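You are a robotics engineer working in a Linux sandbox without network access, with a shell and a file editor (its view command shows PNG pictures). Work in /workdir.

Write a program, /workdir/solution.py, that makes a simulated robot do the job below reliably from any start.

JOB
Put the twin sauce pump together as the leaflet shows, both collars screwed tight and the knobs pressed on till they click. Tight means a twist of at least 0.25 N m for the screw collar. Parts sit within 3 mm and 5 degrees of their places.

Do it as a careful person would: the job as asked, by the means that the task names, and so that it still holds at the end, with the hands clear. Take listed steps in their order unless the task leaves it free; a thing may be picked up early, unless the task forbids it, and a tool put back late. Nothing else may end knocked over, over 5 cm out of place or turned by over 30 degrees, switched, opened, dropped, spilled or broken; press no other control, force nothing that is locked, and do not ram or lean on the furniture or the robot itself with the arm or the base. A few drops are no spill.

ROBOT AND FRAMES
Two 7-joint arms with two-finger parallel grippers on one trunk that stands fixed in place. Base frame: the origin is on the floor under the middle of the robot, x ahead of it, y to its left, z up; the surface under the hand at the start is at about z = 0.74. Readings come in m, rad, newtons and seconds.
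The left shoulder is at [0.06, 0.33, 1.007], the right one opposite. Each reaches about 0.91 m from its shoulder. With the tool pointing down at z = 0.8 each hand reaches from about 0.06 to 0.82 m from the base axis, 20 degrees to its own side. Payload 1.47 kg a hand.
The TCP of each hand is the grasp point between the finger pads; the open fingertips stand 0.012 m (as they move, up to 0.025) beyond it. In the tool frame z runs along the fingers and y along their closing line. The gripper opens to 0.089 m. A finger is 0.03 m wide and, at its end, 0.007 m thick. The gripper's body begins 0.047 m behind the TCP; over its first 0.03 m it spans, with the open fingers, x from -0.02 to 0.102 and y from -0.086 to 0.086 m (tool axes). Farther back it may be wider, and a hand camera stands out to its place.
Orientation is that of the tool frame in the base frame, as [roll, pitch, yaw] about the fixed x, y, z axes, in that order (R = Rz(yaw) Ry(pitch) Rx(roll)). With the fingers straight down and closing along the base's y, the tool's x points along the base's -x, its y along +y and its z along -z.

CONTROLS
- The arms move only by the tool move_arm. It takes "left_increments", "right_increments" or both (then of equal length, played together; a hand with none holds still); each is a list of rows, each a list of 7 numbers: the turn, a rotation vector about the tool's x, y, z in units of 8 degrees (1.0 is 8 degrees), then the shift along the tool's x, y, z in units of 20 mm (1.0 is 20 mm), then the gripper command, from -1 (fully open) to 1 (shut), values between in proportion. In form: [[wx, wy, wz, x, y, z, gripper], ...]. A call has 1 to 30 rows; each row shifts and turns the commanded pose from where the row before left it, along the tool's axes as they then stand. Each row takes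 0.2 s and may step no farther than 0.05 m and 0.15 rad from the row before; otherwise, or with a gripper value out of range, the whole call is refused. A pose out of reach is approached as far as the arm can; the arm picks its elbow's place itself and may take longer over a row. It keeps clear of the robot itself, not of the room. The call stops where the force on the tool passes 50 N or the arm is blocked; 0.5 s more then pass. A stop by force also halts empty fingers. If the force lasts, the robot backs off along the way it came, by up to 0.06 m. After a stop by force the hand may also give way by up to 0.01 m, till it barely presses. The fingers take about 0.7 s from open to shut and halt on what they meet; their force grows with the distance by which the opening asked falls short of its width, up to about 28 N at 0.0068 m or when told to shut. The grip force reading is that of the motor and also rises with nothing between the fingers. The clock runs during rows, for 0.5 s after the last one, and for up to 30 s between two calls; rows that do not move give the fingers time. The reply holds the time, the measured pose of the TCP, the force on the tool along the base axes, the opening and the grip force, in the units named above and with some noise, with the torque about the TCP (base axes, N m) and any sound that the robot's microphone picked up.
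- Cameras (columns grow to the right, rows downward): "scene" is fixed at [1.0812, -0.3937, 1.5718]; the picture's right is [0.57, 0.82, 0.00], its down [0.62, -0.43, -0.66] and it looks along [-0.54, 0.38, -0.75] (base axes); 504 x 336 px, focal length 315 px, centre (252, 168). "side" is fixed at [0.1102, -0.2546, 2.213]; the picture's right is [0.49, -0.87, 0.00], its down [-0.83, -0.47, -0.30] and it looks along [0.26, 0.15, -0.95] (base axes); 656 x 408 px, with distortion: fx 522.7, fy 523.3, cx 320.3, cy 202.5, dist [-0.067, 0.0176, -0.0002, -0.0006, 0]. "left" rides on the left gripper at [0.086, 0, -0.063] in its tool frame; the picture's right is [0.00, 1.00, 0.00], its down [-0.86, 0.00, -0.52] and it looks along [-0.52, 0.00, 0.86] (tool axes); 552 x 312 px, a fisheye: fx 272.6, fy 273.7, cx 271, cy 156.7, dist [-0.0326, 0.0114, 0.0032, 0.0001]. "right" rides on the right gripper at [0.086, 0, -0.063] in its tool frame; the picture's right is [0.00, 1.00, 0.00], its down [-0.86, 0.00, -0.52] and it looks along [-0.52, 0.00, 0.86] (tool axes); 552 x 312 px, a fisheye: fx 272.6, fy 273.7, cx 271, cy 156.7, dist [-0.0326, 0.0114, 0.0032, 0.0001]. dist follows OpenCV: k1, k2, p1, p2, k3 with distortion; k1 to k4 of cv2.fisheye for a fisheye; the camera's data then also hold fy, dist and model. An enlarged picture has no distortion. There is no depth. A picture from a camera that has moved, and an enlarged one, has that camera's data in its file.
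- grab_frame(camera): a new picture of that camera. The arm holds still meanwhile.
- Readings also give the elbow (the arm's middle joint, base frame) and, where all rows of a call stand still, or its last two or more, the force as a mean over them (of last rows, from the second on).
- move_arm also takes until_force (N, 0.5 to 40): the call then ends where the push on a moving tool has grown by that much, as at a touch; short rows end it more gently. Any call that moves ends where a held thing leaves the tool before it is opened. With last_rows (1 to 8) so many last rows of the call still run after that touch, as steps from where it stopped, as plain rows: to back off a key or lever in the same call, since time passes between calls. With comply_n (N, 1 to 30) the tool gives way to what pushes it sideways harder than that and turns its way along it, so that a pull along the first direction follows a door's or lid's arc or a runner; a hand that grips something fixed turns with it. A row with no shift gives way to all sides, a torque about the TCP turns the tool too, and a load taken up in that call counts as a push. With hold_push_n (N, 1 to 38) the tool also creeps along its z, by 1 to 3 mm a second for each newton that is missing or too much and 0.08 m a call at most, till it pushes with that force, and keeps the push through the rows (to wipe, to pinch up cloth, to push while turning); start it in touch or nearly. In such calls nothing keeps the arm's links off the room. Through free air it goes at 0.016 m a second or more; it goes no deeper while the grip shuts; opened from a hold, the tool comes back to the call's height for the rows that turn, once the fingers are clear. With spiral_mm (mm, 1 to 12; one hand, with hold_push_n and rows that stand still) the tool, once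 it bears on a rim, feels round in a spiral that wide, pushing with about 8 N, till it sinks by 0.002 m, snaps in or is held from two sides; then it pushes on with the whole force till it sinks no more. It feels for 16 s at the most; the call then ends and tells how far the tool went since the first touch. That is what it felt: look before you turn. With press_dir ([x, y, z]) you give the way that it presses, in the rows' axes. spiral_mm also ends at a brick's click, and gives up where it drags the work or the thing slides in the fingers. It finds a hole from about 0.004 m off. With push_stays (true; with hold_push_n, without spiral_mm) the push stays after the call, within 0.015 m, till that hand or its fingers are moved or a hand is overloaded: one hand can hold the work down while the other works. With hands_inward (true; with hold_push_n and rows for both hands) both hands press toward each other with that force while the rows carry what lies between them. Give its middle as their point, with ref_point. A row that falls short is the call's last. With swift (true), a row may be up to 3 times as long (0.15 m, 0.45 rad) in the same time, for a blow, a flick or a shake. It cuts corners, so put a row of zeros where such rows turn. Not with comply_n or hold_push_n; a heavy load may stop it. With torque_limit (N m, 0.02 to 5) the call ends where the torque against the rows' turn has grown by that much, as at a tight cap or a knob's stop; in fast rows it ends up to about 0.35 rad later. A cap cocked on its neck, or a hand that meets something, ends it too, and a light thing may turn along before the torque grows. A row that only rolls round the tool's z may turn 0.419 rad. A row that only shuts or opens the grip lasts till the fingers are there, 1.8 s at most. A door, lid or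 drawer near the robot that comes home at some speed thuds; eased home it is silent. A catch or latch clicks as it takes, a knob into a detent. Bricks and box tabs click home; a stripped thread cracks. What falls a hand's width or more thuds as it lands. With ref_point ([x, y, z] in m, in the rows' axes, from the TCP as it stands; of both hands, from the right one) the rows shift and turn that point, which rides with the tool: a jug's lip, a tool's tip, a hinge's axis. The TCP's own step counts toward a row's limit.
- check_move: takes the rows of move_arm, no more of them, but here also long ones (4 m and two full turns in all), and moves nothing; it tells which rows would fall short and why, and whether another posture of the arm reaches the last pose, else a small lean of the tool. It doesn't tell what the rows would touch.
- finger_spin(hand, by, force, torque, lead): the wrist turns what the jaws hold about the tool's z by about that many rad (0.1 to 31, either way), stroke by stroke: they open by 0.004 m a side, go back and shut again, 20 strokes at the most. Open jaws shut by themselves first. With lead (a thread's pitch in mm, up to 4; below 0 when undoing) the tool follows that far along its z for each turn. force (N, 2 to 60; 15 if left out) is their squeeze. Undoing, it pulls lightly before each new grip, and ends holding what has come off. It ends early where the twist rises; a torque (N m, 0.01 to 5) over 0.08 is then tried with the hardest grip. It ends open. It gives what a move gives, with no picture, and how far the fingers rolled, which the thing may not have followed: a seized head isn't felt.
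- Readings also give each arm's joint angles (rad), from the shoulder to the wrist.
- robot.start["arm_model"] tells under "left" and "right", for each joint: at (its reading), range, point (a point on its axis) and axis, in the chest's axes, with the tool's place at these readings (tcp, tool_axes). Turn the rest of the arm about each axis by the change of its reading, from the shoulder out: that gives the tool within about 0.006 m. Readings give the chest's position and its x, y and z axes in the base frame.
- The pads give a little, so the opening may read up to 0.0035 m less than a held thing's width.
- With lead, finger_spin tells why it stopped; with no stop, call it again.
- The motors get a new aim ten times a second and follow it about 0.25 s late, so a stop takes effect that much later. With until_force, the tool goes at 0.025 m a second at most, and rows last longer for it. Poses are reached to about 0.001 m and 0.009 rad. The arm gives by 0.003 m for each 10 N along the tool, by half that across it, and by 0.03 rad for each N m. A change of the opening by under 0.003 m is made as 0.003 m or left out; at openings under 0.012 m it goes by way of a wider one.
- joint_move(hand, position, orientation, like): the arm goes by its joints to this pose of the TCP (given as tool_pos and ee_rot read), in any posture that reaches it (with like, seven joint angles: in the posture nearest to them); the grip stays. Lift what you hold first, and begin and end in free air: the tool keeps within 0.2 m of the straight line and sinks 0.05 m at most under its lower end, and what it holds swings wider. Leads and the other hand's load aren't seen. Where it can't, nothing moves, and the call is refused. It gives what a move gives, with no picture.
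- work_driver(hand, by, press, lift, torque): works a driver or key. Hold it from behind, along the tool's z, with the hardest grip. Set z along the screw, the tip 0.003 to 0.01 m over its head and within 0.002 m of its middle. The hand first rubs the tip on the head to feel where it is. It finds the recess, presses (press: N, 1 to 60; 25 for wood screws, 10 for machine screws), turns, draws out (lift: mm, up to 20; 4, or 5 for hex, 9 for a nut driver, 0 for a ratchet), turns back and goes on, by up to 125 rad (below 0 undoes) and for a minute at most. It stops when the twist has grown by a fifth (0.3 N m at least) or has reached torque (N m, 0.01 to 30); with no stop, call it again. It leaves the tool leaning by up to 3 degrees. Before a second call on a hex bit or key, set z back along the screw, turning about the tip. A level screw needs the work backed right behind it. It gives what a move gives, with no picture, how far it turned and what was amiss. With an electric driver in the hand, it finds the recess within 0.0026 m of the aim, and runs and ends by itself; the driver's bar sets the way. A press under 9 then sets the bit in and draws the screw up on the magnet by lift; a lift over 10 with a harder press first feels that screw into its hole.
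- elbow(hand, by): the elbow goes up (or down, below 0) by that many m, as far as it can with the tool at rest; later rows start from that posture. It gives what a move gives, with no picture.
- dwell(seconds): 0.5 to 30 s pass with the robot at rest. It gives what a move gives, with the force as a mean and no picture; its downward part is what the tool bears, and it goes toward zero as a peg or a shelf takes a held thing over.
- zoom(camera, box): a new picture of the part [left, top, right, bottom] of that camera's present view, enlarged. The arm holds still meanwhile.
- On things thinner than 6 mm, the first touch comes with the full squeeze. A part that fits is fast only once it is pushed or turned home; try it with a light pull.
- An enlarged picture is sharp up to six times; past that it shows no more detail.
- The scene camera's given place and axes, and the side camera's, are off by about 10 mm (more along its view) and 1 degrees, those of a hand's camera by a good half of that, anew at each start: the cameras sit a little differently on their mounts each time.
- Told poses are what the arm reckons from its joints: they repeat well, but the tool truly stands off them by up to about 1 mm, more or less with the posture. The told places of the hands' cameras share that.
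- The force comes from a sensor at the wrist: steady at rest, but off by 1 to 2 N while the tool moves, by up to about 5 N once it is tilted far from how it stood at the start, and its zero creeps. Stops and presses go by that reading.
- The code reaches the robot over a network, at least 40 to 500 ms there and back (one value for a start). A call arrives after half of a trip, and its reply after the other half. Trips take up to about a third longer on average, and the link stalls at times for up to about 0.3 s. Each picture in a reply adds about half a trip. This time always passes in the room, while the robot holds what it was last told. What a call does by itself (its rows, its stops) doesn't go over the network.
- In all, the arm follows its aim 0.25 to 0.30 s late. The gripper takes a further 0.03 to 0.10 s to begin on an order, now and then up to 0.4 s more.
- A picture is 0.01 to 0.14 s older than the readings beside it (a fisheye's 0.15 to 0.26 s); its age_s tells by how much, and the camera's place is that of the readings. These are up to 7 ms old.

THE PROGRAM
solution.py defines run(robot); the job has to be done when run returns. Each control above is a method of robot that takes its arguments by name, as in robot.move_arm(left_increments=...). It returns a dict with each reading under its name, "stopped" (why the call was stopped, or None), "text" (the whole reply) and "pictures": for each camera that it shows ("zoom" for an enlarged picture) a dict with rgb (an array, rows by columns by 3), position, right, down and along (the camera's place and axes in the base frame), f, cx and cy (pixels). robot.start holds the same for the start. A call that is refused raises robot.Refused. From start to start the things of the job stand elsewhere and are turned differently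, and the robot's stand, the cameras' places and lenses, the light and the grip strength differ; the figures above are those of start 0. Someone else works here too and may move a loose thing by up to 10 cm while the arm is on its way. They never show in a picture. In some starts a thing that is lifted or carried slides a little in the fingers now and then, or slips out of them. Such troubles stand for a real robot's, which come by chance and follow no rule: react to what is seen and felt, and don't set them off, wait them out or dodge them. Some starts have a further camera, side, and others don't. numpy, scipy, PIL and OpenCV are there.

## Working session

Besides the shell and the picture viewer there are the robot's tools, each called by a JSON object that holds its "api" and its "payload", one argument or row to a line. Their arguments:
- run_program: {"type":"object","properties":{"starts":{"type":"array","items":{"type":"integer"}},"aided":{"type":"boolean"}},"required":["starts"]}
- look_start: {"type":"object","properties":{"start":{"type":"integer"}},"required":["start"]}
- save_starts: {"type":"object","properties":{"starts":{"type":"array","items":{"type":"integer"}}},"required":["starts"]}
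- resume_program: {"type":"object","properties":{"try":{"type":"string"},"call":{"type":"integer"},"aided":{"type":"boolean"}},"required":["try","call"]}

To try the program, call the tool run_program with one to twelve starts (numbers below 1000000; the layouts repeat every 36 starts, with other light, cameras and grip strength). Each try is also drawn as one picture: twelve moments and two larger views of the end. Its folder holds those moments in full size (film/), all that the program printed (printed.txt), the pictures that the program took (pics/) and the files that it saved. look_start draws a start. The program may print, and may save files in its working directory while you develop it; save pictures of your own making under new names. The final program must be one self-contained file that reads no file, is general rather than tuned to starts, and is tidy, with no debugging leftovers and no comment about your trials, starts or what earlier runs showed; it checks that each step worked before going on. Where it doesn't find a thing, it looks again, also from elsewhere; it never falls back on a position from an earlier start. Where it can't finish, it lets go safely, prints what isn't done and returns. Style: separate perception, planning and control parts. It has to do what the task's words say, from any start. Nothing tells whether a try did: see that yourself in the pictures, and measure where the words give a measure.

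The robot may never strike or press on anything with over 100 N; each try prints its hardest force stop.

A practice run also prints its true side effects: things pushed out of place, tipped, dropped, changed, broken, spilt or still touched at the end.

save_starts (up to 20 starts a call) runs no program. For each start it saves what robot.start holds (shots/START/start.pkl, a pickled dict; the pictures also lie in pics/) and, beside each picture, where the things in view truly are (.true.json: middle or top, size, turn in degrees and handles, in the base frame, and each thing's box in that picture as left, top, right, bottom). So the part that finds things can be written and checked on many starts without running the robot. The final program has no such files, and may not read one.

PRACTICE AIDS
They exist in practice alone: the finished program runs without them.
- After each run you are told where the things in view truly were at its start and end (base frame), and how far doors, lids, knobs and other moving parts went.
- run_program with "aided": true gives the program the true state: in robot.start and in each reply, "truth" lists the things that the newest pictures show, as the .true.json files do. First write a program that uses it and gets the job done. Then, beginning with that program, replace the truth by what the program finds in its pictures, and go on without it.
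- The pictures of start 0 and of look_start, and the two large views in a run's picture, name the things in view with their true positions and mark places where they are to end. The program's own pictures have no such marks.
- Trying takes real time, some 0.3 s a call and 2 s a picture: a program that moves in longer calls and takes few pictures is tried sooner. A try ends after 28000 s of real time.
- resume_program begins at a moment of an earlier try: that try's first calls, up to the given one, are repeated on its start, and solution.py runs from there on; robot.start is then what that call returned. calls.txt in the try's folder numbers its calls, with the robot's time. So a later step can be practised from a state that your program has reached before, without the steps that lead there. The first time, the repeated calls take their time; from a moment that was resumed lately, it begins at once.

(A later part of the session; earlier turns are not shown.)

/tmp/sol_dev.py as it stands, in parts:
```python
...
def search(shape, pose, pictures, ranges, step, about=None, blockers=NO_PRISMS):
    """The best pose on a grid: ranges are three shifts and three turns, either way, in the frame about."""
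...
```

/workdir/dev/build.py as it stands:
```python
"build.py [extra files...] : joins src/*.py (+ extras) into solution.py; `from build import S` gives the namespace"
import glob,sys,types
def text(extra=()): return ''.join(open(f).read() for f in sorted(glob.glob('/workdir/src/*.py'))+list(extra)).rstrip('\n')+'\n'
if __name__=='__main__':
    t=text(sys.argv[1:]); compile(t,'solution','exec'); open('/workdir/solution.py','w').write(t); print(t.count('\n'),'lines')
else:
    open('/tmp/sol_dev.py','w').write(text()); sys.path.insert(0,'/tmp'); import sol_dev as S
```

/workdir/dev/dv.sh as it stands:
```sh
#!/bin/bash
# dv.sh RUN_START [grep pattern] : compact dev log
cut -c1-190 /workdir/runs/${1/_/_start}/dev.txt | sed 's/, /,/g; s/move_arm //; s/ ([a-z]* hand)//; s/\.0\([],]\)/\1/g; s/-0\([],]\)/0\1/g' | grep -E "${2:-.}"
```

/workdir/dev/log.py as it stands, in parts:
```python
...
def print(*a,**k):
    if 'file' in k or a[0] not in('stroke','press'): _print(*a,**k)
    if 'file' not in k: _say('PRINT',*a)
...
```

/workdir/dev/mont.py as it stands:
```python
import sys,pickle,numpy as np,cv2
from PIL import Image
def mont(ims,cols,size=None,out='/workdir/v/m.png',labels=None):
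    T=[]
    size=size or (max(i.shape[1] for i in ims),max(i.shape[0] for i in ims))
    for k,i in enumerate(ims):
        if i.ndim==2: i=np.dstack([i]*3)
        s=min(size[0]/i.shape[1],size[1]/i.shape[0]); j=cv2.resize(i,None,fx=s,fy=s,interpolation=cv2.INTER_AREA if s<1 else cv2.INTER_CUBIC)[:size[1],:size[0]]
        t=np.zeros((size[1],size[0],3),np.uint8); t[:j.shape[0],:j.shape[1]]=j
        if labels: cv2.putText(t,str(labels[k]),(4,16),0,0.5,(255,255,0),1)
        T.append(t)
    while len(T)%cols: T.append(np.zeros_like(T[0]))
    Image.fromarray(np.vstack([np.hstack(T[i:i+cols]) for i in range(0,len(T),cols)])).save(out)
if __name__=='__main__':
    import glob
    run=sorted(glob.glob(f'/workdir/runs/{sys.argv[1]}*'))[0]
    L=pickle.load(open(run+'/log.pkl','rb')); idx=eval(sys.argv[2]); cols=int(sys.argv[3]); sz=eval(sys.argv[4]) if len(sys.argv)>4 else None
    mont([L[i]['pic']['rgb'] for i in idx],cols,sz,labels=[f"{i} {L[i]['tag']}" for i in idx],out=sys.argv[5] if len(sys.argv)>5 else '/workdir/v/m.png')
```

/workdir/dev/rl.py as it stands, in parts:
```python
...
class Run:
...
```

{"api": "run_program", "payload": {
  "starts": [40,41,43,44,49,50,52,53,55,58,36,39],
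  "aided": true
}}

```text
start 40: the program ran to its end; ended at 1042 s after 500 calls; force stops 0; side effects: none; picture: runs/028_start40/film.png
truly, at the start (base frame, m): pump stand middle [0.645, 0.019, 0.762], turned 88.0 degrees; drip tray middle [0.472, -0.022, 0.749], turned -98.0 degrees; red tub middle [0.622, -0.204, 0.787], turned 145.0 degrees; spout lid middle [0.549, 0.444, 0.756], turned 164.0 degrees; pump barrel middle [0.405, 0.434, 0.794], turned -74.0 degrees; valve ball middle [0.435, 0.211, 0.768], turned -90.0 degrees; spring middle [0.67, 0.329, 0.758], turned 2.0 degrees; plunger middle [0.467, 0.13, 0.777], turned -123.0 degrees; brown tub middle [0.692, 0.24, 0.787], turned 21.0 degrees; spout lid middle [0.637, -0.322, 0.756], turned -90.0 degrees; pump barrel middle [0.374, -0.303, 0.794], turned -37.0 degrees; valve ball middle [0.435, -0.165, 0.768], turned -90.0 degrees; spring middle [0.526, -0.211, 0.758], turned -155.0 degrees; plunger middle [0.421, -0.41, 0.777], turned -97.0 degrees; screw collar middle [0.547, 0.208, 0.748], turned 121.0 degrees; push knob middle [0.865, 0.306, 0.749], turned 13.0 degrees
truly, at the end (base frame, m): pump stand middle [0.645, 0.019, 0.762], turned 88.0 degrees; drip tray middle [0.709, 0.017, 0.761], turned 88.0 degrees; red tub middle [0.6, -0.039, 0.799], turned 176.0 degrees; spout lid middle [0.638, 0.08, 0.857], turned 86.0 degrees; pump barrel middle [0.605, 0.083, 0.823], turned -118.0 degrees; valve ball middle [0.605, 0.083, 0.812], turned -92.0 degrees; spring middle [0.604, 0.082, 0.839], turned 132.0 degrees; plunger middle [0.604, 0.083, 0.894], turned -36.0 degrees; brown tub middle [0.605, 0.081, 0.799], turned 86.0 degrees; spout lid middle [0.632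, -0.041, 0.857], turned 86.0 degrees; pump barrel middle [0.599, -0.039, 0.823], turned 83.0 degrees; valve ball middle [0.599, -0.038, 0.812], turned 86.0 degrees; spring middle [0.6, -0.038, 0.839], turned -60.0 degrees; plunger middle [0.599, -0.038, 0.894], turned 32.0 degrees; screw collar middle [0.605, 0.082, 0.871], turned 99.0 degrees; push knob middle [0.604, 0.083, 0.932], turned -50.0 degrees
The pump is put together.

start 41: the program ran to its end; ended at 1005 s after 512 calls; force stops 0; side effects: none; picture: runs/028_start41/film.png
truly, at the start (base frame, m): pump stand middle [0.627, -0.078, 0.762], turned -95.0 degrees; drip tray middle [0.441, -0.092, 0.749], turned -90.0 degrees; red tub middle [0.616, -0.333, 0.787], turned 107.0 degrees; spout lid middle [0.682, 0.303, 0.756], turned 90.0 degrees; pump barrel middle [0.467, 0.384, 0.794], turned 8.0 degrees; valve ball middle [0.435, 0.129, 0.768], turned -84.0 degrees; spring middle [0.707, 0.122, 0.758], turned -40.0 degrees; plunger middle [0.719, 0.204, 0.777], turned -69.0 degrees; brown tub middle [0.576, 0.152, 0.787], turned -158.0 degrees; spout lid middle [0.666, -0.511, 0.756], turned 177.0 degrees; pump barrel middle [0.527, -0.449, 0.794], turned -94.0 degrees; valve ball middle [0.409, -0.268, 0.768], turned -84.0 degrees; spring middle [0.379, -0.217, 0.758], turned 72.0 degrees; plunger middle [0.777, -0.396, 0.777], turned 22.0 degrees; screw collar middle [0.545, 0.388, 0.748], turned 5.0 degrees; push knob middle [0.518, 0.276, 0.749], turned -18.0 degrees
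truly, at the end (base frame, m): pump stand middle [0.627, -0.078, 0.762], turned -95.0 degrees; drip tray middle [0.564, -0.072, 0.761], turned 85.0 degrees; red tub middle [0.674, -0.022, 0.799], turned -7.0 degrees; spout lid middle [0.642, -0.019, 0.857], turned -97.0 degrees; pump barrel middle [0.674, -0.023, 0.823], turned -127.0 degrees; valve ball middle [0.674, -0.023, 0.812], turned 73.0 degrees; spring middle [0.674, -0.022, 0.839], turned -97.0 degrees; plunger middle [0.673, -0.023, 0.894], turned -126.0 degrees; brown tub middle [0.665, -0.141, 0.799], turned 175.0 degrees; spout lid middle [0.633, -0.138, 0.857], turned -95.0 degrees; pump barrel middle [0.665, -0.14, 0.823], turned -137.0 degrees; valve ball middle [0.666, -0.141, 0.812], turned -94.0 degrees; spring middle [0.666, -0.14, 0.839], turned -21.0 degrees; plunger middle [0.666, -0.14, 0.894], turned 118.0 degrees; screw collar middle [0.675, -0.023, 0.871], turned -91.0 degrees; push knob middle [0.673, -0.023, 0.932], turned -14.0 degrees
The pump is put together.

start 43: the program ran to its end; ended at 1063 s after 496 calls; force stops 0; side effects: none; picture: runs/028_start43/film.png
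truly, at the start (base frame, m): pump stand middle [0.579, 0.027, 0.762], turned -91.0 degrees; drip tray middle [0.399, 0.053, 0.749], turned -99.0 degrees; red tub middle [0.671, -0.175, 0.787], turned -157.0 degrees; spout lid middle [0.524, 0.438, 0.756], turned -121.0 degrees; pump barrel middle [0.391, 0.454, 0.794], turned 73.0 degrees; valve ball middle [0.379, 0.202, 0.768], turned -90.0 degrees; spring middle [0.453, 0.256, 0.758], turned -6.0 degrees; plunger middle [0.556, 0.329, 0.777], turned -109.0 degrees; brown tub middle [0.729, 0.296, 0.787], turned -9.0 degrees; spout lid middle [0.699, -0.401, 0.756], turned 85.0 degrees; pump barrel middle [0.466, -0.172, 0.794], turned -64.0 degrees; valve ball middle [0.402, -0.123, 0.768], turned -92.0 degrees; spring middle [0.326, -0.075, 0.758], turned 5.0 degrees; plunger middle [0.341, -0.338, 0.777], turned -66.0 degrees; screw collar middle [0.52, 0.221, 0.748], turned 72.0 degrees; push knob middle [0.665, 0.428, 0.749], turned 44.0 degrees
truly, at the end (base frame, m): pump stand middle [0.579, 0.027, 0.762], turned -91.0 degrees; drip tray middle [0.515, 0.028, 0.761], turned 89.0 degrees; red tub middle [0.622, 0.086, 0.799], turned 178.0 degrees; spout lid middle [0.59, 0.088, 0.857], turned -94.0 degrees; pump barrel middle [0.621, -0.033, 0.823], turned -52.0 degrees; valve ball middle [0.623, 0.085, 0.812], turned 86.0 degrees; spring middle [0.623, 0.085, 0.839], turned -53.0 degrees; plunger middle [0.622, 0.085, 0.894], turned -174.0 degrees; brown tub middle [0.621, -0.033, 0.799], turned -2.0 degrees; spout lid middle [0.588, -0.032, 0.857], turned -92.0 degrees; pump barrel middle [0.623, 0.086, 0.823], turned -161.0 degrees; valve ball middle [0.621, -0.033, 0.812], turned -89.0 degrees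; spring middle [0.621, -0.034, 0.839], turned -99.0 degrees; plunger middle [0.62, -0.034, 0.894], turned -113.0 degrees; screw collar middle [0.622, 0.086, 0.871], turned 9.0 degrees; push knob middle [0.622, 0.085, 0.932], turned -85.0 degrees
The pump is put together.

start 44: the program ran to its end; ended at 1080 s after 493 calls; force stops 0; side effects: none; picture: runs/028_start44/film.png
truly, at the start (base frame, m): pump stand middle [0.543, -0.011, 0.762], turned -94.0 degrees; drip tray middle [0.364, -0.062, 0.749], turned 83.0 degrees; red tub middle [0.561, -0.404, 0.787], turned -165.0 degrees; spout lid middle [0.502, 0.359, 0.756], turned 152.0 degrees; pump barrel middle [0.669, 0.413, 0.794], turned 81.0 degrees; valve ball middle [0.385, 0.161, 0.768], turned -90.0 degrees; spring middle [0.351, 0.081, 0.758], turned 34.0 degrees; plunger middle [0.516, 0.159, 0.777], turned -24.0 degrees; brown tub middle [0.599, 0.207, 0.787], turned -94.0 degrees; spout lid middle [0.744, -0.387, 0.756], turned -12.0 degrees; pump barrel middle [0.593, -0.249, 0.794], turned -177.0 degrees; valve ball middle [0.385, -0.215, 0.768], turned -90.0 degrees; spring middle [0.444, -0.258, 0.758], turned -100.0 degrees; plunger middle [0.46, -0.213, 0.777], turned 138.0 degrees; screw collar middle [0.757, 0.27, 0.748], turned 178.0 degrees; push knob middle [0.372, 0.409, 0.749], turned 90.0 degrees
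truly, at the end (base frame, m): pump stand middle [0.543, -0.011, 0.762], turned -94.0 degrees; drip tray middle [0.48, -0.006, 0.761], turned -94.0 degrees; red tub middle [0.589, 0.046, 0.799], turned 85.0 degrees; spout lid middle [0.557, 0.049, 0.857], turned -95.0 degrees; pump barrel middle [0.588, 0.045, 0.823], turned 65.0 degrees; valve ball middle [0.588, 0.045, 0.812], turned -9.0 degrees; spring middle [0.588, 0.046, 0.839], turned -54.0 degrees; plunger middle [0.588, 0.046, 0.894], turned -69.0 degrees; brown tub middle [0.582, -0.074, 0.799], turned -95.0 degrees; spout lid middle [0.549, -0.071, 0.857], turned -95.0 degrees; pump barrel middle [0.581, -0.074, 0.823], turned 116.0 degrees; valve ball middle [0.582, -0.074, 0.812], turned -94.0 degrees; spring middle [0.582, -0.074, 0.839], turned -123.0 degrees; plunger middle [0.581, -0.074, 0.894], turned 45.0 degrees; screw collar middle [0.589, 0.046, 0.871], turned -168.0 degrees; push knob middle [0.588, 0.046, 0.932], turned -3.0 degrees
The pump is put together.

start 49: the program ran to its end; ended at 1163 s after 541 calls; force stops 0; side effects: none; picture: runs/028_start49/film.png
truly, at the start (base frame, m): pump stand middle [0.632, -0.029, 0.762], turned -90.0 degrees; drip tray middle [0.47, -0.041, 0.749], turned -84.0 degrees; red tub middle [0.634, -0.227, 0.787], turned 66.0 degrees; spout lid middle [0.61, 0.38, 0.756], turned 16.0 degrees; pump barrel middle [0.435, 0.114, 0.794], turned -131.0 degrees; valve ball middle [0.434, 0.184, 0.768], turned -84.0 degrees; spring middle [0.503, 0.351, 0.758], turned -121.0 degrees; plunger middle [0.725, 0.332, 0.777], turned 78.0 degrees; brown tub middle [0.662, 0.188, 0.787], turned 168.0 degrees; spout lid middle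 [0.726, -0.436, 0.756], turned -12.0 degrees; pump barrel middle [0.585, -0.418, 0.794], turned -136.0 degrees; valve ball middle [0.444, -0.193, 0.768], turned -86.0 degrees; spring middle [0.435, -0.482, 0.758], turned 15.0 degrees; plunger middle [0.395, -0.329, 0.777], turned 60.0 degrees; screw collar middle [0.566, 0.16, 0.748], turned 75.0 degrees; push knob middle [0.568, 0.251, 0.749], turned 51.0 degrees
truly, at the end (base frame, m): pump stand middle [0.632, -0.029, 0.762], turned -90.0 degrees; drip tray middle [0.568, -0.029, 0.761], turned 90.0 degrees; red tub middle [0.674, 0.031, 0.799], turned -91.0 degrees; spout lid middle [0.642, 0.032, 0.857], turned -92.0 degrees; pump barrel middle [0.676, -0.089, 0.823], turned 103.0 degrees; valve ball middle [0.675, 0.031, 0.812], turned 14.0 degrees; spring middle [0.675, 0.031, 0.839], turned 75.0 degrees; plunger middle [0.674, 0.031, 0.894], turned -24.0 degrees; brown tub middle [0.675, -0.089, 0.799], turned 90.0 degrees; spout lid middle [0.642, -0.088, 0.857], turned -92.0 degrees; pump barrel middle [0.675, 0.031, 0.823], turned 144.0 degrees; valve ball middle [0.676, -0.089, 0.812], turned -147.0 degrees; spring middle [0.675, -0.088, 0.839], turned -30.0 degrees; plunger middle [0.675, -0.09, 0.894], turned 2.0 degrees; screw collar middle [0.674, 0.031, 0.871], turned -27.0 degrees; push knob middle [0.674, 0.031, 0.932], turned -87.0 degrees
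Trouble: the red tub is not where it was
The pump is put together.

start 50: the program ran to its end; ended at 1065 s after 520 calls; force stops 0; side effects: none; picture: runs/028_start50/film.png
truly, at the start (base frame, m): pump stand middle [0.62, 0.038, 0.762], turned -176.0 degrees; drip tray middle [0.44, -0.027, 0.749], turned -90.0 degrees; red tub middle [0.691, -0.284, 0.787], turned 15.0 degrees; spout lid middle [0.69, 0.413, 0.756], turned -173.0 degrees; pump barrel middle [0.58, 0.223, 0.794], turned -144.0 degrees; valve ball middle [0.404, 0.146, 0.768], turned -91.0 degrees; spring middle [0.409, 0.099, 0.758], turned -21.0 degrees; plunger middle [0.486, 0.227, 0.777], turned -132.0 degrees; brown tub middle [0.814, 0.256, 0.787], turned -176.0 degrees; spout lid middle [0.718, -0.459, 0.756], turned -16.0 degrees; pump barrel middle [0.54, -0.448, 0.794], turned 24.0 degrees; valve ball middle [0.418, -0.261, 0.768], turned -75.0 degrees; spring middle [0.525, -0.31, 0.758], turned 86.0 degrees; plunger middle [0.457, -0.169, 0.777], turned 146.0 degrees; screw collar middle [0.557, 0.314, 0.748], turned 128.0 degrees; push knob middle [0.46, 0.408, 0.749], turned 180.0 degrees
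truly, at the end (base frame, m): pump stand middle [0.62, 0.038, 0.762], turned -176.0 degrees; drip tray middle [0.616, 0.101, 0.761], turned 3.0 degrees; red tub middle [0.682, -0.001, 0.799], turned 2.0 degrees; spout lid middle [0.681, 0.031, 0.857], turned -177.0 degrees; pump barrel middle [0.562, -0.007, 0.823], turned 75.0 degrees; valve ball middle [0.682, -0.001, 0.812], turned -29.0 degrees; spring middle [0.682, -0.002, 0.839], turned 129.0 degrees; plunger middle [0.682, -0.001, 0.894], turned 119.0 degrees; brown tub middle [0.563, -0.008, 0.799], turned -178.0 degrees; spout lid middle [0.561, 0.025, 0.857], turned -178.0 degrees; pump barrel middle [0.683, -0.001, 0.823], turned -108.0 degrees; valve ball middle [0.562, -0.008, 0.812], turned -178.0 degrees; spring middle [0.561, -0.008, 0.839], turned -72.0 degrees; plunger middle [0.561, -0.008, 0.894], turned -21.0 degrees; screw collar middle [0.562, -0.008, 0.871], turned -179.0 degrees; push knob middle [0.682, -0.001, 0.932], turned 52.0 degrees
The pump is put together.

start 52: the program ran to its end; ended at 1286 s after 555 calls; force stops 0; side effects: pm barrel0 on the floor; picture: runs/028_start52/film.png
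truly, at the start (base frame, m): pump stand middle [0.518, -0.027, 0.762], turned -90.0 degrees; drip tray middle [0.355, -0.002, 0.749], turned -94.0 degrees; red tub middle [0.594, -0.228, 0.787], turned 21.0 degrees; spout lid middle [0.488, 0.318, 0.756], turned -75.0 degrees; pump barrel middle [0.283, 0.146, 0.794], turned -116.0 degrees; valve ball middle [0.335, 0.161, 0.768], turned -90.0 degrees; spring middle [0.273, 0.219, 0.758], turned -110.0 degrees; plunger middle [0.528, 0.145, 0.777], turned -164.0 degrees; brown tub middle [0.699, 0.292, 0.787], turned -31.0 degrees; spout lid middle [0.602, -0.41, 0.756], turned -42.0 degrees; pump barrel middle [0.358, -0.457, 0.794], turned 9.0 degrees; valve ball middle [0.328, -0.195, 0.768], turned -90.0 degrees; spring middle [0.342, -0.407, 0.758], turned 115.0 degrees; plunger middle [0.486, -0.358, 0.777], turned -8.0 degrees; screw collar middle [0.347, 0.419, 0.748], turned 17.0 degrees; push knob middle [0.454, 0.21, 0.749], turned -146.0 degrees
truly, at the end (base frame, m): pump stand middle [0.518, -0.027, 0.762], turned -90.0 degrees; drip tray middle [0.454, -0.026, 0.761], turned 90.0 degrees; red tub middle [0.559, 0.033, 0.799], turned 0.0 degrees; spout lid middle [0.527, 0.032, 0.857], turned -89.0 degrees; pump barrel middle [-0.07, 0.446, 0.015], turned -87.0 degrees; valve ball middle [0.335, 0.161, 0.768], turned -90.0 degrees; spring middle [0.273, 0.219, 0.758], turned -110.0 degrees; plunger middle [0.528, 0.145, 0.777], turned -164.0 degrees; brown tub middle [0.56, -0.087, 0.799], turned 0.0 degrees; spout lid middle [0.527, -0.087, 0.857], turned -90.0 degrees; pump barrel middle [0.559, 0.033, 0.823], turned -28.0 degrees; valve ball middle [0.328, -0.195, 0.768], turned -90.0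 degrees; spring middle [0.342, -0.407, 0.758], turned 115.0 degrees; plunger middle [0.486, -0.358, 0.777], turned -8.0 degrees; screw collar middle [0.347, 0.419, 0.748], turned 17.0 degrees; push knob middle [0.454, 0.21, 0.749], turned -146.0 degrees
Trouble: the lid is not where it was
Trouble: a free move was stopped: stopped in row 6 (right hand): the held thing left the tool; the commanded pose is now the measured one
Trouble: no barrel was found
Trouble: no barrel was found
Trouble: no barrel was found
Trouble: no barrel was found
Giving up: too many tries at the barrel
Not done, still to be fitted: barrel, ball, ball, spring, spring, plunger, plunger, collar, collar, knob, knob

start 53: the program ran to its end; ended at 1032 s after 496 calls; force stops 0; side effects: none; picture: runs/028_start53/film.png
truly, at the start (base frame, m): pump stand middle [0.597, -0.073, 0.762], turned -89.0 degrees; drip tray middle [0.408, -0.08, 0.749], turned -111.0 degrees; red tub middle [0.597, -0.306, 0.787], turned 95.0 degrees; spout lid middle [0.64, 0.344, 0.756], turned 65.0 degrees; pump barrel middle [0.483, 0.187, 0.794], turned 106.0 degrees; valve ball middle [0.385, 0.111, 0.768], turned -90.0 degrees; spring middle [0.33, 0.128, 0.758], turned 18.0 degrees; plunger middle [0.409, 0.385, 0.777], turned -169.0 degrees; brown tub middle [0.621, 0.133, 0.787], turned -23.0 degrees; spout lid middle [0.626, -0.48, 0.756], turned -70.0 degrees; pump barrel middle [0.333, -0.289, 0.794], turned 68.0 degrees; valve ball middle [0.405, -0.246, 0.768], turned -96.0 degrees; spring middle [0.478, -0.543, 0.758], turned 160.0 degrees; plunger middle [0.48, -0.248, 0.777], turned -127.0 degrees; screw collar middle [0.471, 0.109, 0.748], turned 19.0 degrees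; push knob middle [0.732, 0.23, 0.749], turned 15.0 degrees
truly, at the end (base frame, m): pump stand middle [0.597, -0.073, 0.762], turned -89.0 degrees; drip tray middle [0.532, -0.075, 0.761], turned 91.0 degrees; red tub middle [0.638, -0.012, 0.799], turned 0.0 degrees; spout lid middle [0.605, -0.012, 0.857], turned -90.0 degrees; pump barrel middle [0.641, -0.132, 0.823], turned 88.0 degrees; valve ball middle [0.639, -0.012, 0.812], turned -141.0 degrees; spring middle [0.642, -0.132, 0.839], turned -74.0 degrees; plunger middle [0.638, -0.011, 0.894], turned 161.0 degrees; brown tub middle [0.641, -0.132, 0.799], turned 90.0 degrees; spout lid middle [0.608, -0.132, 0.857], turned -91.0 degrees; pump barrel middle [0.639, -0.012, 0.823], turned -20.0 degrees; valve ball middle [0.64, -0.132, 0.812], turned -92.0 degrees; spring middle [0.639, -0.01, 0.839], turned 119.0 degrees; plunger middle [0.641, -0.132, 0.894], turned 164.0 degrees; screw collar middle [0.641, -0.132, 0.871], turned -82.0 degrees; push knob middle [0.638, -0.011, 0.932], turned -57.0 degrees
The pump is put together.

start 55: the program ran to its end; ended at 1077 s after 563 calls; force stops 0; side effects: none; picture: runs/028_start55/film.png
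truly, at the start (base frame, m): pump stand middle [0.664, -0.068, 0.762], turned -91.0 degrees; drip tray middle [0.478, -0.021, 0.749], turned -83.0 degrees; red tub middle [0.727, -0.289, 0.787], turned 45.0 degrees; spout lid middle [0.743, 0.331, 0.756], turned -76.0 degrees; pump barrel middle [0.56, 0.25, 0.794], turned -117.0 degrees; valve ball middle [0.48, 0.132, 0.768], turned -92.0 degrees; spring middle [0.424, 0.292, 0.758], turned -90.0 degrees; plunger middle [0.43, 0.208, 0.777], turned -93.0 degrees; brown tub middle [0.739, 0.183, 0.787], turned -79.0 degrees; spout lid middle [0.743, -0.495, 0.756], turned 62.0 degrees; pump barrel middle [0.581, -0.392, 0.794], turned 5.0 degrees; valve ball middle [0.485, -0.265, 0.768], turned -90.0 degrees; spring middle [0.555, -0.538, 0.758], turned 27.0 degrees; plunger middle [0.447, -0.454, 0.777], turned -161.0 degrees; screw collar middle [0.566, 0.159, 0.748], turned -75.0 degrees; push knob middle [0.55, 0.395, 0.749], turned -34.0 degrees
truly, at the end (base frame, m): pump stand middle [0.664, -0.068, 0.762], turned -91.0 degrees; drip tray middle [0.601, -0.066, 0.761], turned 89.0 degrees; red tub middle [0.708, -0.009, 0.799], turned -2.0 degrees; spout lid middle [0.676, -0.009, 0.857], turned -92.0 degrees; pump barrel middle [0.708, -0.01, 0.823], turned 77.0 degrees; valve ball middle [0.708, -0.01, 0.812], turned -163.0 degrees; spring middle [0.708, -0.009, 0.839], turned -121.0 degrees; plunger middle [0.707, -0.01, 0.894], turned 165.0 degrees; brown tub middle [0.706, -0.129, 0.799], turned -92.0 degrees; spout lid middle [0.673, -0.128, 0.857], turned -92.0 degrees; pump barrel middle [0.705, -0.129, 0.823], turned -121.0 degrees; valve ball middle [0.705, -0.129, 0.812], turned -113.0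 degrees; spring middle [0.705, -0.129, 0.839], turned -28.0 degrees; plunger middle [0.705, -0.13, 0.894], turned 117.0 degrees; screw collar middle [0.709, -0.01, 0.871], turned -107.0 degrees; push knob middle [0.707, -0.01, 0.932], turned -76.0 degrees
Trouble: the lid is not where it was
The pump is put together.

start 58: the program ran to its end; ended at 1264 s after 595 calls; force stops 0; side effects: none; picture: runs/028_start58/film.png
truly, at the start (base frame, m): pump stand middle [0.7, 0.014, 0.762], turned -92.0 degrees; drip tray middle [0.509, 0.002, 0.749], turned -73.0 degrees; red tub middle [0.752, -0.193, 0.787], turned -162.0 degrees; spout lid middle [0.755, 0.393, 0.756], turned -49.0 degrees; pump barrel middle [0.462, 0.484, 0.794], turned -119.0 degrees; valve ball middle [0.481, 0.209, 0.768], turned -92.0 degrees; spring middle [0.463, 0.153, 0.758], turned -92.0 degrees; plunger middle [0.64, 0.354, 0.777], turned -101.0 degrees; brown tub middle [0.682, 0.241, 0.787], turned -17.0 degrees; spout lid middle [0.674, -0.322, 0.756], turned -92.0 degrees; pump barrel middle [0.834, -0.351, 0.794], turned 11.0 degrees; valve ball middle [0.479, -0.141, 0.768], turned -98.0 degrees; spring middle [0.56, -0.461, 0.758], turned 58.0 degrees; plunger middle [0.616, -0.225, 0.777], turned 20.0 degrees; screw collar middle [0.561, 0.22, 0.748], turned -178.0 degrees; push knob middle [0.563, 0.426, 0.749], turned -24.0 degrees
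truly, at the end (base frame, m): pump stand middle [0.7, 0.014, 0.762], turned -92.0 degrees; drip tray middle [0.638, 0.015, 0.761], turned 88.0 degrees; red tub middle [0.745, 0.072, 0.799], turned 178.0 degrees; spout lid middle [0.712, 0.074, 0.857], turned -93.0 degrees; pump barrel middle [0.745, 0.072, 0.823], turned 95.0 degrees; valve ball middle [0.742, -0.048, 0.812], turned -173.0 degrees; spring middle [0.746, 0.073, 0.839], turned 148.0 degrees; plunger middle [0.745, 0.072, 0.894], turned 89.0 degrees; brown tub middle [0.741, -0.047, 0.799], turned -3.0 degrees; spout lid middle [0.709, -0.047, 0.857], turned -93.0 degrees; pump barrel middle [0.742, -0.048, 0.823], turned 53.0 degrees; valve ball middle [0.745, 0.073, 0.812], turned -155.0 degrees; spring middle [0.742, -0.047, 0.839], turned -36.0 degrees; plunger middle [0.742, -0.049, 0.894], turned -110.0 degrees; screw collar middle [0.741, -0.048, 0.871], turned 139.0 degrees; push knob middle [0.745, 0.072, 0.932], turned 175.0 degrees
Trouble: the brown tub is not where it was
The pump is put together.

start 36: the program ran to its end; ended at 996 s after 498 calls; force stops 0; side effects: none; picture: runs/028_start36/film.png
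truly, at the start (base frame, m): pump stand middle [0.576, -0.006, 0.762], turned -88.0 degrees; drip tray middle [0.377, 0.013, 0.749], turned -82.0 degrees; red tub middle [0.592, -0.203, 0.787], turned -93.0 degrees; spout lid middle [0.652, 0.418, 0.756], turned -174.0 degrees; pump barrel middle [0.507, 0.42, 0.794], turned 127.0 degrees; valve ball middle [0.385, 0.211, 0.768], turned -90.0 degrees; spring middle [0.379, 0.467, 0.758], turned -167.0 degrees; plunger middle [0.335, 0.274, 0.777], turned 161.0 degrees; brown tub middle [0.558, 0.19, 0.787], turned -74.0 degrees; spout lid middle [0.638, -0.309, 0.756], turned 89.0 degrees; pump barrel middle [0.754, -0.405, 0.794], turned -5.0 degrees; valve ball middle [0.385, -0.165, 0.768], turned -90.0 degrees; spring middle [0.344, -0.126, 0.758], turned -46.0 degrees; plunger middle [0.503, -0.386, 0.777], turned 109.0 degrees; screw collar middle [0.539, 0.287, 0.748], turned -9.0 degrees; push knob middle [0.471, 0.308, 0.749], turned 17.0 degrees
truly, at the end (base frame, m): pump stand middle [0.576, -0.006, 0.762], turned -88.0 degrees; drip tray middle [0.513, -0.007, 0.761], turned 92.0 degrees; red tub middle [0.617, 0.055, 0.799], turned -89.0 degrees; spout lid middle [0.583, 0.055, 0.857], turned -89.0 degrees; pump barrel middle [0.615, 0.056, 0.823], turned 51.0 degrees; valve ball middle [0.615, 0.055, 0.812], turned 82.0 degrees; spring middle [0.616, 0.056, 0.839], turned 96.0 degrees; plunger middle [0.615, 0.056, 0.894], turned 110.0 degrees; brown tub middle [0.621, -0.065, 0.799], turned 91.0 degrees; spout lid middle [0.589, -0.065, 0.857], turned -90.0 degrees; pump barrel middle [0.621, -0.065, 0.823], turned 91.0 degrees; valve ball middle [0.622, -0.065, 0.812], turned -90.0 degrees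; spring middle [0.622, -0.066, 0.839], turned -125.0 degrees; plunger middle [0.621, -0.066, 0.894], turned 59.0 degrees; screw collar middle [0.616, 0.055, 0.871], turned -68.0 degrees; push knob middle [0.615, 0.056, 0.932], turned -42.0 degrees
The pump is put together.

start 39: the program ran to its end; ended at 986 s after 505 calls; force stops 0; side effects: none; picture: runs/028_start39/film.png
truly, at the start (base frame, m): pump stand middle [0.579, -0.001, 0.762], turned -88.0 degrees; drip tray middle [0.378, 0.029, 0.749], turned -83.0 degrees; red tub middle [0.668, -0.233, 0.787], turned 8.0 degrees; spout lid middle [0.745, 0.359, 0.756], turned -104.0 degrees; pump barrel middle [0.327, 0.18, 0.794], turned 34.0 degrees; valve ball middle [0.388, 0.171, 0.768], turned -91.0 degrees; spring middle [0.373, 0.387, 0.758], turned 41.0 degrees; plunger middle [0.342, 0.252, 0.777], turned -55.0 degrees; brown tub middle [0.588, 0.233, 0.787], turned -172.0 degrees; spout lid middle [0.701, -0.408, 0.756], turned -153.0 degrees; pump barrel middle [0.538, -0.405, 0.794], turned -102.0 degrees; valve ball middle [0.358, -0.208, 0.768], turned -82.0 degrees; spring middle [0.433, -0.253, 0.758], turned -166.0 degrees; plunger middle [0.478, -0.193, 0.777], turned -146.0 degrees; screw collar middle [0.483, 0.195, 0.748], turned -117.0 degrees; push knob middle [0.717, 0.256, 0.749], turned 132.0 degrees
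truly, at the end (base frame, m): pump stand middle [0.579, -0.001, 0.762], turned -88.0 degrees; drip tray middle [0.516, -0.003, 0.761], turned 92.0 degrees; red tub middle [0.619, 0.06, 0.799], turned -89.0 degrees; spout lid middle [0.587, 0.061, 0.857], turned -90.0 degrees; pump barrel middle [0.62, 0.061, 0.823], turned -86.0 degrees; valve ball middle [0.62, 0.061, 0.812], turned 90.0 degrees; spring middle [0.62, 0.061, 0.839], turned -154.0 degrees; plunger middle [0.619, 0.061, 0.894], turned -106.0 degrees; brown tub middle [0.624, -0.06, 0.799], turned 1.0 degrees; spout lid middle [0.591, -0.061, 0.857], turned -89.0 degrees; pump barrel middle [0.624, -0.06, 0.823], turned -166.0 degrees; valve ball middle [0.625, -0.06, 0.812], turned -88.0 degrees; spring middle [0.625, -0.061, 0.839], turned 120.0 degrees; plunger middle [0.623, -0.061, 0.894], turned 136.0 degrees; screw collar middle [0.62, 0.061, 0.871], turned -168.0 degrees; push knob middle [0.619, 0.061, 0.932], turned 84.0 degrees
The pump is put together.
```

```bash
cd /workdir/dev; ./dv.sh 028_52 | awk '/PLAN barrel/{p=1} p' | head -40;  export OMP_NUM_THREADS=1 OPENBLAS_NUM_THREADS=1; cat slips.py; grep -c "insert False" ../runs/028*/dev.txt | grep -v ":0"; grep -c "REFUSED" ../runs/028*/dev.txt | grep -v ":0"
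```

```text
[265] PLAN barrel right w37 lean 0 cost 0.0/0.0 open 55/55 lift 0.14/0.14 clock 602.2
[268] confirm lid True d[-1.4,-1.4,0] r[0,0,-0.2] sup 0.75
[272] confirm barrel True d[2.8,-1.9,0] r[0,0,0] sup 0.71
[279] held barrel d[1.3,-0.2,-1.5] r[-0.5,0.7,0] sup 0.94
[282] insert True d[0.1,-0.3,-0.3] r[0.2,0,-0.2] F [-0.1,0.6,-0.3] sway [0,0]
[285] seated barrel 1 d[-0.1,0.1,0.1] r[0,0.1,0] sup 0.94
[285] PLAN barrel right w37 lean 10 cost 0.0/0.0 open 55/55 lift 0.14/0.14 clock 643.6
[288] confirm lid True d[-1.8,0.4,0] r[0,0,-0.1] sup 0.78
[293] confirm barrel True d[0.7,-1.9,0] r[0,0,0] sup 0.87
[297]   TRUTH new pump barrel [199,258,501] -164.0 [38,36,108]
[297]    right STOP row 6: the held thing left the tool [] ([281.9,144.9,925.7],[0.2,0.8,-0.4],[-0.1,0.02,-0.03],0.0)
[297] PRINT Trouble: a free move was stopped: stopped in row 6: the held thing left the tool; the commanded pose is now the measured one
[298]   TRUTH new pump barrel [-68,424,16] -90.0 [38,36,108]
[298]    right STOP  ['heard: thud,thud'] ([282,145.2,925.9],[-0.4,0.9,0.1],[-0.14,-0.05,-0.04],54.7)
[299]   TRUTH new pump barrel [-70,446,15] -87.0 [38,36,108]
[311] update leaflet[688,-51] rack[334,161] rack[323,-196] collar[345,419] knob[453,210] knob[473,-301] ball[334,161] ball[324,-196] plunger[527,144] plunger[482,-357] spring[272,
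[311] glimpses barrel truth [[-70,446,-725],[559,33,83]]
[324] update leaflet[688,-51] rack[334,161] rack[323,-197] collar[345,419] knob[452,209] knob[473,-301] ball[333,161] ball[324,-196] plunger[526,144] plunger[482,-357] spring[272,
[324] glimpses barrel [555.8,33.5,189.2] t178 foot135 sup 0.36; truth [[-70,446,-725],[559,33,83]]
[337] recognise barrel False 4 [556.4,34.1,189] t178 foot134 from t178 sup 0.31 ev -80 err 106
[349] update leaflet[688,-51] rack[333,160] rack[323,-197] collar[345,419] knob[453,209] knob[473,-301] ball[333,160] ball[324,-196] plunger[527,145] plunger[482,-357] spring[272,
[349] glimpses barrel truth [[-70,446,-725],[559,33,83]]
[362] update leaflet[688,-51] rack[333,160] rack[324,-193] collar[345,419] knob[453,209] knob[474,-299] ball[333,160] ball[324,-193] plunger[527,145] plunger[482,-357] spring[272,
[362] glimpses barrel truth [[-70,446,-725],[559,33,83]]
[362] PRINT Trouble: no barrel was found
[375] update leaflet[688,-51] rack[334,161] rack[324,-193] collar[345,419] knob[453,211] knob[474,-299] ball[334,161] ball[324,-193] plunger[527,145] plunger[482,-357] spring[272,
[375] glimpses barrel truth [[-70,446,-725],[559,33,83]]
[388] update leaflet[688,-51] rack[334,161] rack[323,-197] collar[345,419] knob[452,209] knob[473,-301] ball[332,161] ball[324,-196] plunger[526,144] plunger[482,-357] spring[272,
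[388] glimpses barrel [564.8,37.9,186.9] t169 foot130 sup 0.33; truth [[-70,446,-725],[559,33,83]]
[401] recognise barrel False 4 [561.4,30.7,188.9] t175 foot134 from t169 sup 0.33 ev -74 err 106
[413] update leaflet[688,-51] rack[333,160] rack[323,-197] collar[345,419] knob[453,209] knob[473,-301] ball[333,160] ball[324,-196] plunger[527,145] plunger[482,-357] spring[272,
[413] glimpses barrel truth [[-70,446,-725],[559,33,83]]
[426] update leaflet[688,-51] rack[333,160] rack[324,-193] collar[345,419] knob[453,209] knob[474,-299] ball[333,160] ball[324,-193] plunger[527,145] plunger[483,-357] spring[272,
[426] glimpses barrel truth [[-70,446,-725],[559,33,83]]
[426] PRINT Trouble: no barrel was found
[439] update leaflet[688,-51] rack[334,161] rack[324,-193] collar[345,419] knob[453,211] knob[474,-299] ball[334,161] ball[324,-193] plunger[527,145] plunger[483,-357] spring[272,
[439] glimpses barrel truth [[-70,446,-725],[559,33,83]]
[452] update leaflet[688,-51] rack[334,161] rack[323,-196] collar[345,419] knob[452,209] knob[473,-301] ball[333,161] ball[324,-196] plunger[526,144] plunger[483,-357] spring[272,
[452] glimpses barrel [568,39.2,186.2] t166 foot129 sup 0.31; truth [[-70,446,-725],[559,33,83]]
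[465] recognise barrel False 4 [559.2,14.5,188.9] t160 foot132 from t166 sup 0.31 ev -82 err 108
from rl import *
import sys
for name in sys.argv[1:]:
    R=Run(name.replace('_','_start')); C=R.calls; grabs=0
    for n,c in C.items():
        r=c['reply']
        rows=c['args'].get('left_increments') or c['args'].get('right_increments'); side=c['args'].get('hand') or ('left' if 'left_increments' in c['args'] else 'right')
        if rows and len(rows)==1 and rows[0][6]==1 and n>1 and C[n-1]['call']=='move_arm' and 'until_force' in C[n-1]['args']: g=n; grabs+=1
        if 'left the tool' in (r.get('stopped') or ''):
            p0=np.array(C[g]['reply'][side+'_tool_pos']); p=np.array(r[side+'_tool_pos'])
            print(name,'grab#',grabs,'w %.0f'%(1000*C[g]['reply'][side+'_opening']),'call',n,c['call'],'t since grip %.1f'%(r['clock']-C[g]['reply']['clock']),'moved',((p-p0)*1000).round(),[(C[m]['call'][:5],round(C[m]['reply']['clock']-C[g]['reply']['clock'],1)) for m in range(g+1,n)],r['stopped'][:20],[l for l in r['text'].split('\n') if 'heard' in l])
    print(name,'grabs',grabs)
```

```bash
cd /workdir/dev; export OMP_NUM_THREADS=1 OPENBLAS_NUM_THREADS=1; cat > dd.py <<'E'
"where dropped parts came to rest"
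import glob,re,numpy as np
for f in sorted(glob.glob('/workdir/runs/0[12]*/dev.txt')):
    L=open(f).read().split('\n'); kind=None
    for i,l in enumerate(L):
        m=re.search(r'PLAN (\w+( tub| tray)?) ',l)
        if m: kind=m[1]
        nat='left the tool' in l and 'STOP' in l and not any('DROP' in x for x in L[i:i+3])
        if nat or 'DROP' in l:
            p=eval(re.search(r'\(\[([^\]]*)\]',l)[1]) if nat else eval(re.search(r'\[([^\]]*)\]$',l)[1])
            p=np.array(p)-(0,0,740*nat); nxt=[j for j in range(i+1,len(L)) if 'PLAN' in L[j]]; seg=L[max(i-2,0):nxt[0] if nxt else len(L)]
            rec=[re.search(r'True \d \[([^\]]*)\] (t\d+)',x) for x in seg if 'recognise '+kind+' True' in x]; tr=[re.search(r'\[([^\]]*)\] \S+ \[',x[8:]) for x in seg if 'TRUTH new' in x and kind.split()[-1] in x]
            q=np.array(eval(tr[-1][1]))-(0,0,740) if tr else np.array(eval(rec[-1][1])) if rec else None
            print(f.split('/')[-2].replace('start',''),'N' if nat else 'I',kind,'from',p.round().astype(int),'moved',None if q is None else (q-p)[:2].round().astype(int),'z',None if q is None else round(q[2]),rec[-1][2] if rec else '')
E
python3 dd.py | sort -k3,4 -s; python3 - <<'E'
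from rl import *
for n in ('028_start52','028_start58','028_start40'):
    R=Run(n); print([l['table'].round(3).tolist() for l in R.log if 'table' in l][0])
E
```

```text
021_1 I ball from [ 428 -166  131] moved [254   5] z 8 
021_1 I ball from [393 180 111] moved [-224 -200] z -686 
021_11 I ball from [400 123 112] moved [2086 -277] z -732 
021_11 I ball from [ 654 -165  182] moved [    5 -3279] z -732 
022_13 I ball from [666  37 184] moved None z None 
022_13 I ball from [ 445 -195   71] moved [47 43] z 8 
022_14 I ball from [ 600 -139  149] moved [-547 -180] z -732 
022_14 I ball from [404 145  70] moved [  42 -116] z 8 
022_16 I ball from [ 328 -196  129] moved [175 738] z 4 
022_17 I ball from [ 543 -125  167] moved None z None 
022_17 I ball from [386 110  90] moved [-271 -146] z -592 
022_19 I ball from [698 -10 195] moved None z None 
022_19 I ball from [480 132  70] moved None z None 
022_2 I ball from [575 -80 141] moved [-38 -20] z 20 
022_2 I ball from [595  30 146] moved [-330  144] z -729 
022_4 I ball from [599 -34 187] moved None z None 
022_4 I ball from [ 432 -168   69] moved None z None 
022_5 I ball from [635  14 166] moved None z None 
022_5 I ball from [ 547 -219  136] moved [-3 -2] z 9 
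022_7 I ball from [490 154 127] moved [-4  8] z 10 
022_7 I ball from [529 -63 137] moved None z None 
022_8 I ball from [ 422 -189   90] moved [ 0 -1] z 8 
022_8 I ball from [472  90 113] moved [-5  5] z 38 
021_1 I barrel from [593  51 195] moved None z None 
021_1 I barrel from [462 404 152] moved [-2  4] z 54 
021_11 I barrel from [547  64 150] moved [20 -6] z 15 
022_13 I barrel from [640  42 164] moved [-82  60] z 36 
022_13 I barrel from [ 618 -375  144] moved [ -6 -13] z 54 
022_14 I barrel from [638 102 148] moved None z None 
022_14 I barrel from [ 600 -154  167] moved [-1 -3] z 55 
022_17 I barrel from [503 165 140] moved None z None 
022_2 I barrel from [517 262 141] moved [69 50] z 15 
022_2 I barrel from [ 646 -129  160] moved [ 38 -53] z 15 
022_4 I barrel from [589 -74 186] moved None z None 
022_4 I barrel from [516 340 174] moved [0 0] z 56 
022_5 I barrel from [ 573 -408  140] moved [-56 -39] z 16 
022_5 I barrel from [ 663 -126  169] moved None z None 
022_7 I barrel from [547 -73 153] moved [   8 -104] z 15 
022_7 I barrel from [479 393 165] moved [-86  47] z 15 
022_8 I barrel from [ 616 -134  152] moved [-115  -99] z 16 
022_8 I barrel from [682 322 144] moved [-62  74] z 15 
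024_5 I barrel from [ 634 -295  216] moved [-18 -39] z 54 t0
024_5 I barrel from [466 384 127] moved [-2 -3] z 54 
028_52 N barrel from [282 145 186] moved [-352  301] z -725 
022_2 I brown tub from [686  11 143] moved None z None 
022_4 I brown tub from [677 180 140] moved [-8 59] z 48 
022_5 I brown tub from [610  60 122] moved [ 8 67] z 47 
022_7 I brown tub from [725 245 136] moved [-98  56] z 42 
022_8 I brown tub from [600  -7 114] moved None z None 
021_1 I collar from [554 122 126] moved [ 4 86] z 11 
021_1 I collar from [ 480 -289   50] moved None z None 
021_11 I collar from [451  56  50] moved None z None 
021_11 I collar from [ 654 -220  158] moved None z None 
022_13 I collar from [ 521 -204   53] moved None z None 
022_13 I collar from [568 158 121] moved [-12 106] z 18 
022_14 I collar from [601 153 142] moved [-9 31] z 10 
022_16 I collar from [ 464 -202   83] moved None z None 
022_16 I collar from [568 -61 239] moved None z None 
022_17 I collar from [472 109  52] moved None z None 
022_17 I collar from [ 590 -340  162] moved None z None 
022_19 I collar from [ 580 -301   16] moved None z None 
022_19 I collar from [637  62 140] moved [ 0 15] z 15 
022_2 I collar from [629 100 173] moved None z None 
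022_2 I collar from [ 482 -228   52] moved None z None 
022_4 I collar from [ 604 -400   58] moved None z None 
022_4 I collar from [591 149 129] moved [-22  55] z 8 
022_5 I collar from [ 550 -313   74] moved None z None 
022_5 I collar from [684 -60 201] moved None z None 
022_7 I collar from [516 213   6] moved None z None 
022_7 I collar from [ 581 -160  126] moved None z None 
022_8 I collar from [ 665 -242   49] moved None z None 
022_8 I collar from [757 269  71] moved [-10  11] z 9 
024_2 I collar from [577 131 165] moved [-1 -4] z 18 t156
024_2 I collar from [ 479 -231   46] moved [ 1 -3] z 8 t0
016_0 N drip tray from [377  14  79] moved None z None 
020_0 N drip tray from [512  -8 176] moved None z None 
022_2 I drip tray from [465 -31  69] moved [-2  1] z 20 
022_4 I drip tray from [696  16 288] moved None z None 
022_5 I drip tray from [538 -74 147] moved [-36  17] z 17 
024_4 I drip tray from [562  11 186] moved [-52 -16] z 9 t180
025_3 N drip tray from [378  29 165] moved [12  3] z 9 t0
025_3 N drip tray from [389  33  90] moved [0 0] z 9 t0
021_1 I knob from [571 163  50] moved None z None 
021_1 I knob from [ 702 -145    7] moved None z None 
021_11 I knob from [ 529 -404    4] moved None z None 
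021_11 I knob from [726  66 136] moved [17  6] z 9 
022_13 I knob from [679 -96 230] moved None z None 
022_14 I knob from [ 668 -115  154] moved None z None 
022_14 I knob from [481 382  58] moved [-15  16] z 9 
022_16 I knob from [ 575 -100  175] moved None z None 
022_16 I knob from [553  15 201] moved None z None 
022_17 I knob from [ 505 -315   67] moved None z None 
022_17 I knob from [732 229 114] moved None z None 
022_19 I knob from [ 699 -356  109] moved None z None 
022_19 I knob from [703  86 138] moved [-1 11] z 9 
022_2 I knob from [656 110 213] moved [-88 361] z 10 
022_2 I knob from [ 546 -319   75] moved None z None 
022_4 I knob from [612 -49 225] moved None z None 
022_4 I knob from [836 267 202] moved [-16 -10] z 12 
022_5 I knob from [ 684 -226  172] moved None z None 
022_5 I knob from [633  91 137] moved [-19  15] z 13 
022_7 I knob from [671 219 158] moved [ 65 126] z 9 
022_7 I knob from [ 670 -173  130] moved None z None 
022_8 I knob from [ 609 -221  155] moved None z None 
022_8 I knob from [576 128 218] moved [ 38 106] z 12 
024_2 I knob from [ 549 -317   69] moved [5 0] z 9 t0
024_2 I knob from [440 392  58] moved [1 0] z 9 t0
024_7 I knob from [ 664 -289   57] moved [-2 -1] z 8 t0
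024_7 I knob from [666 428  56] moved [-2  0] z 8 t0
027_27 N knob from [ 794 -429   80] moved [ 2 -2] z 9 t0
027_33 N knob from [610 255 132] moved [-15 -93] z 9 t0
027_9 N knob from [580 332  79] moved [-16  16] z 9 t0
016_0 N lid from [656 384  91] moved None z None 
020_3 N lid from [ 716 -436  128] moved None z None 
021_1 I lid from [631 108 149] moved [ 31 -80] z 39 
021_1 I lid from [ 627 -306  143] moved [  -3 -118] z 16 
021_11 N lid from [ 695 -427  172] moved [  1 -15] z 17 
022_14 I lid from [710 266 132] moved [-5 58] z 16 
022_14 I lid from [608 -60 150] moved [  37 -171] z 16 
022_2 I lid from [ 704 -444   70] moved [-11  23] z 16 
022_2 I lid from [693 128 119] moved [-28  41] z 16 
022_4 I lid from [630  27 138] moved [137 -31] z 46 
022_5 I lid from [ 664 -544   70] moved None z None 
022_5 I lid from [ 664 -142  152] moved None z None 
022_7 I lid from [628 190 139] moved [ 13 -24] z 36 
022_7 I lid from [ 649 -103  135] moved [ -1 -20] z 46 
022_8 I lid from [541 252 150] moved [-3 22] z 16 
022_8 I lid from [ 750 -356  120] moved [-32 -19] z 16 
024_7 I lid from [624 224 155] moved [-47  61] z 16 t0
024_7 I lid from [ 666 -398  102] moved [38 -4] z 16 t0
025_9 N lid from [810 437  93] moved [ 3 -2] z 7 t0
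026_25 N lid from [ 498 -461  108] moved [-27   4] z 16 t0
026_27 N lid from [574 336  98] moved [-1 29] z 16 t0
026_31 N lid from [ 795 -273  127] moved [ 11 -25] z 16 t0
027_34 N lid from [ 674 -458  156] moved [20 -4] z 16 t0
020_9 N plunger from [521 215 170] moved [  2 -50] z 9 
021_1 I plunger from [600 -84 187] moved None z None 
021_11 I plunger from [ 547 -298  132] moved [-16 -64] z 9 
021_11 I plunger from [ 666 -155  214] moved None z None 
022_13 I plunger from [721 212 140] moved [-51  -2] z 11 
022_13 I plunger from [ 522 -277  162] moved [ 13 -70] z 10 
022_14 I plunger from [ 607 -105  153] moved [17 24] z 32 
022_14 I plunger from [518 178 134] moved [-45 -36] z 12 
022_16 I plunger from [ 485 -358  109] moved None z None 
022_16 I plunger from [522 135 128] moved [-3 78] z 9 
022_17 I plunger from [ 599 -127  165] moved [-266  332] z -731 
022_17 I plunger from [ 641 -131  188] moved [ 69 -42] z 10 
022_19 I plunger from [686  17 179] moved None z None 
022_19 I plunger from [ 581 -378  151] moved [-39  67] z 9 
022_2 I plunger from [651 154 176] moved [26 -8] z 15 
022_2 I plunger from [652 -93 185] moved None z None 
022_4 I plunger from [ 574 -234  174] moved [-2 -4] z 38 
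022_4 I plunger from [598  83 184] moved None z None 
022_5 I plunger from [700 -66 178] moved None z None 
022_5 I plunger from [699 -26 151] moved None z None 
022_7 I plunger from [566 314 117] moved [ -9 -63] z 9 
022_7 I plunger from [ 340 -338  110] moved [-38 106] z -731 
022_8 I plunger from [584  57 181] moved None z None 
022_8 I plunger from [ 505 -172  140] moved [-1 -2] z 37 
024_2 I plunger from [ 460 -335  123] moved [  2 -59] z 9 t94
024_2 I plunger from [538 361 160] moved [-48 103] z 10 t94
026_27 N plunger from [ 523 -529  170] moved [-46  -9] z 10 t94
020_6 N red tub from [592  13 240] moved None z None 
022_2 I red tub from [ 708 -249  136] moved [-74 -72] z 51 
022_4 I red tub from [ 623 -204  136] moved None z None 
022_5 I red tub from [ 622 -273  138] moved [ 63 -63] z 48 
022_7 I red tub from [633  59 146] moved None z None 
022_8 I red tub from [591  34 104] moved None z None 
020_9 N spring from [ 616 -457   95] moved None z None 
021_1 I spring from [478 329 111] moved None z None 
021_1 I spring from [ 539 -137  167] moved [-10 -22] z 10 
021_11 I spring from [543  86   9] moved None z None 
021_11 I spring from [ 667 -169  184] moved None z None 
022_13 I spring from [674  37 190] moved None z None 
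022_13 I spring from [ 669 -199  170] moved [-1 -7] z 20 
022_14 I spring from [ 667 -112  171] moved [ 76 -45] z 10 
022_14 I spring from [487  60 124] moved [-21  -2] z 10 
022_16 I spring from [ 341 -407  111] moved [ 94 157] z 18 
022_16 I spring from [ 338 -402  270] moved None z None 
022_17 I spring from [521  79 137] moved [-31 -14] z 11 
022_17 I spring from [ 478 -543  110] moved None z None 
022_19 I spring from [639 104 152] moved [-8 12] z 19 
022_19 I spring from [ 673 -366  150] moved [-103  -76] z 10 
022_2 I spring from [421 139  85] moved [-31 -44] z 10 
022_2 I spring from [ 615 -292  135] moved None z None 
022_4 I spring from [669 329   4] moved None z None 
022_5 I spring from [ 380 -217  110] moved None z None 
022_5 I spring from [710 123  61] moved None z None 
022_7 I spring from [565  26 174] moved [-58  72] z 34 
022_7 I spring from [620 -29 190] moved None z None 
022_8 I spring from [ 440 -257   10] moved None z None 
022_8 I spring from [491  13 156] moved None z None 
024_7 I spring from [347 -64 141] moved [-21 -10] z 18 t0
024_7 I spring from [432 -35 175] moved [-25  -9] z 18 t0
026_25 N spring from [ 694 -389   94] moved [0 0] z 18 t0
[[0.256, -0.588], [0.908, 0.532]]
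[[0.412, -0.536], [1.064, 0.584]]
[[0.36, -0.536], [1.012, 0.584]]
```

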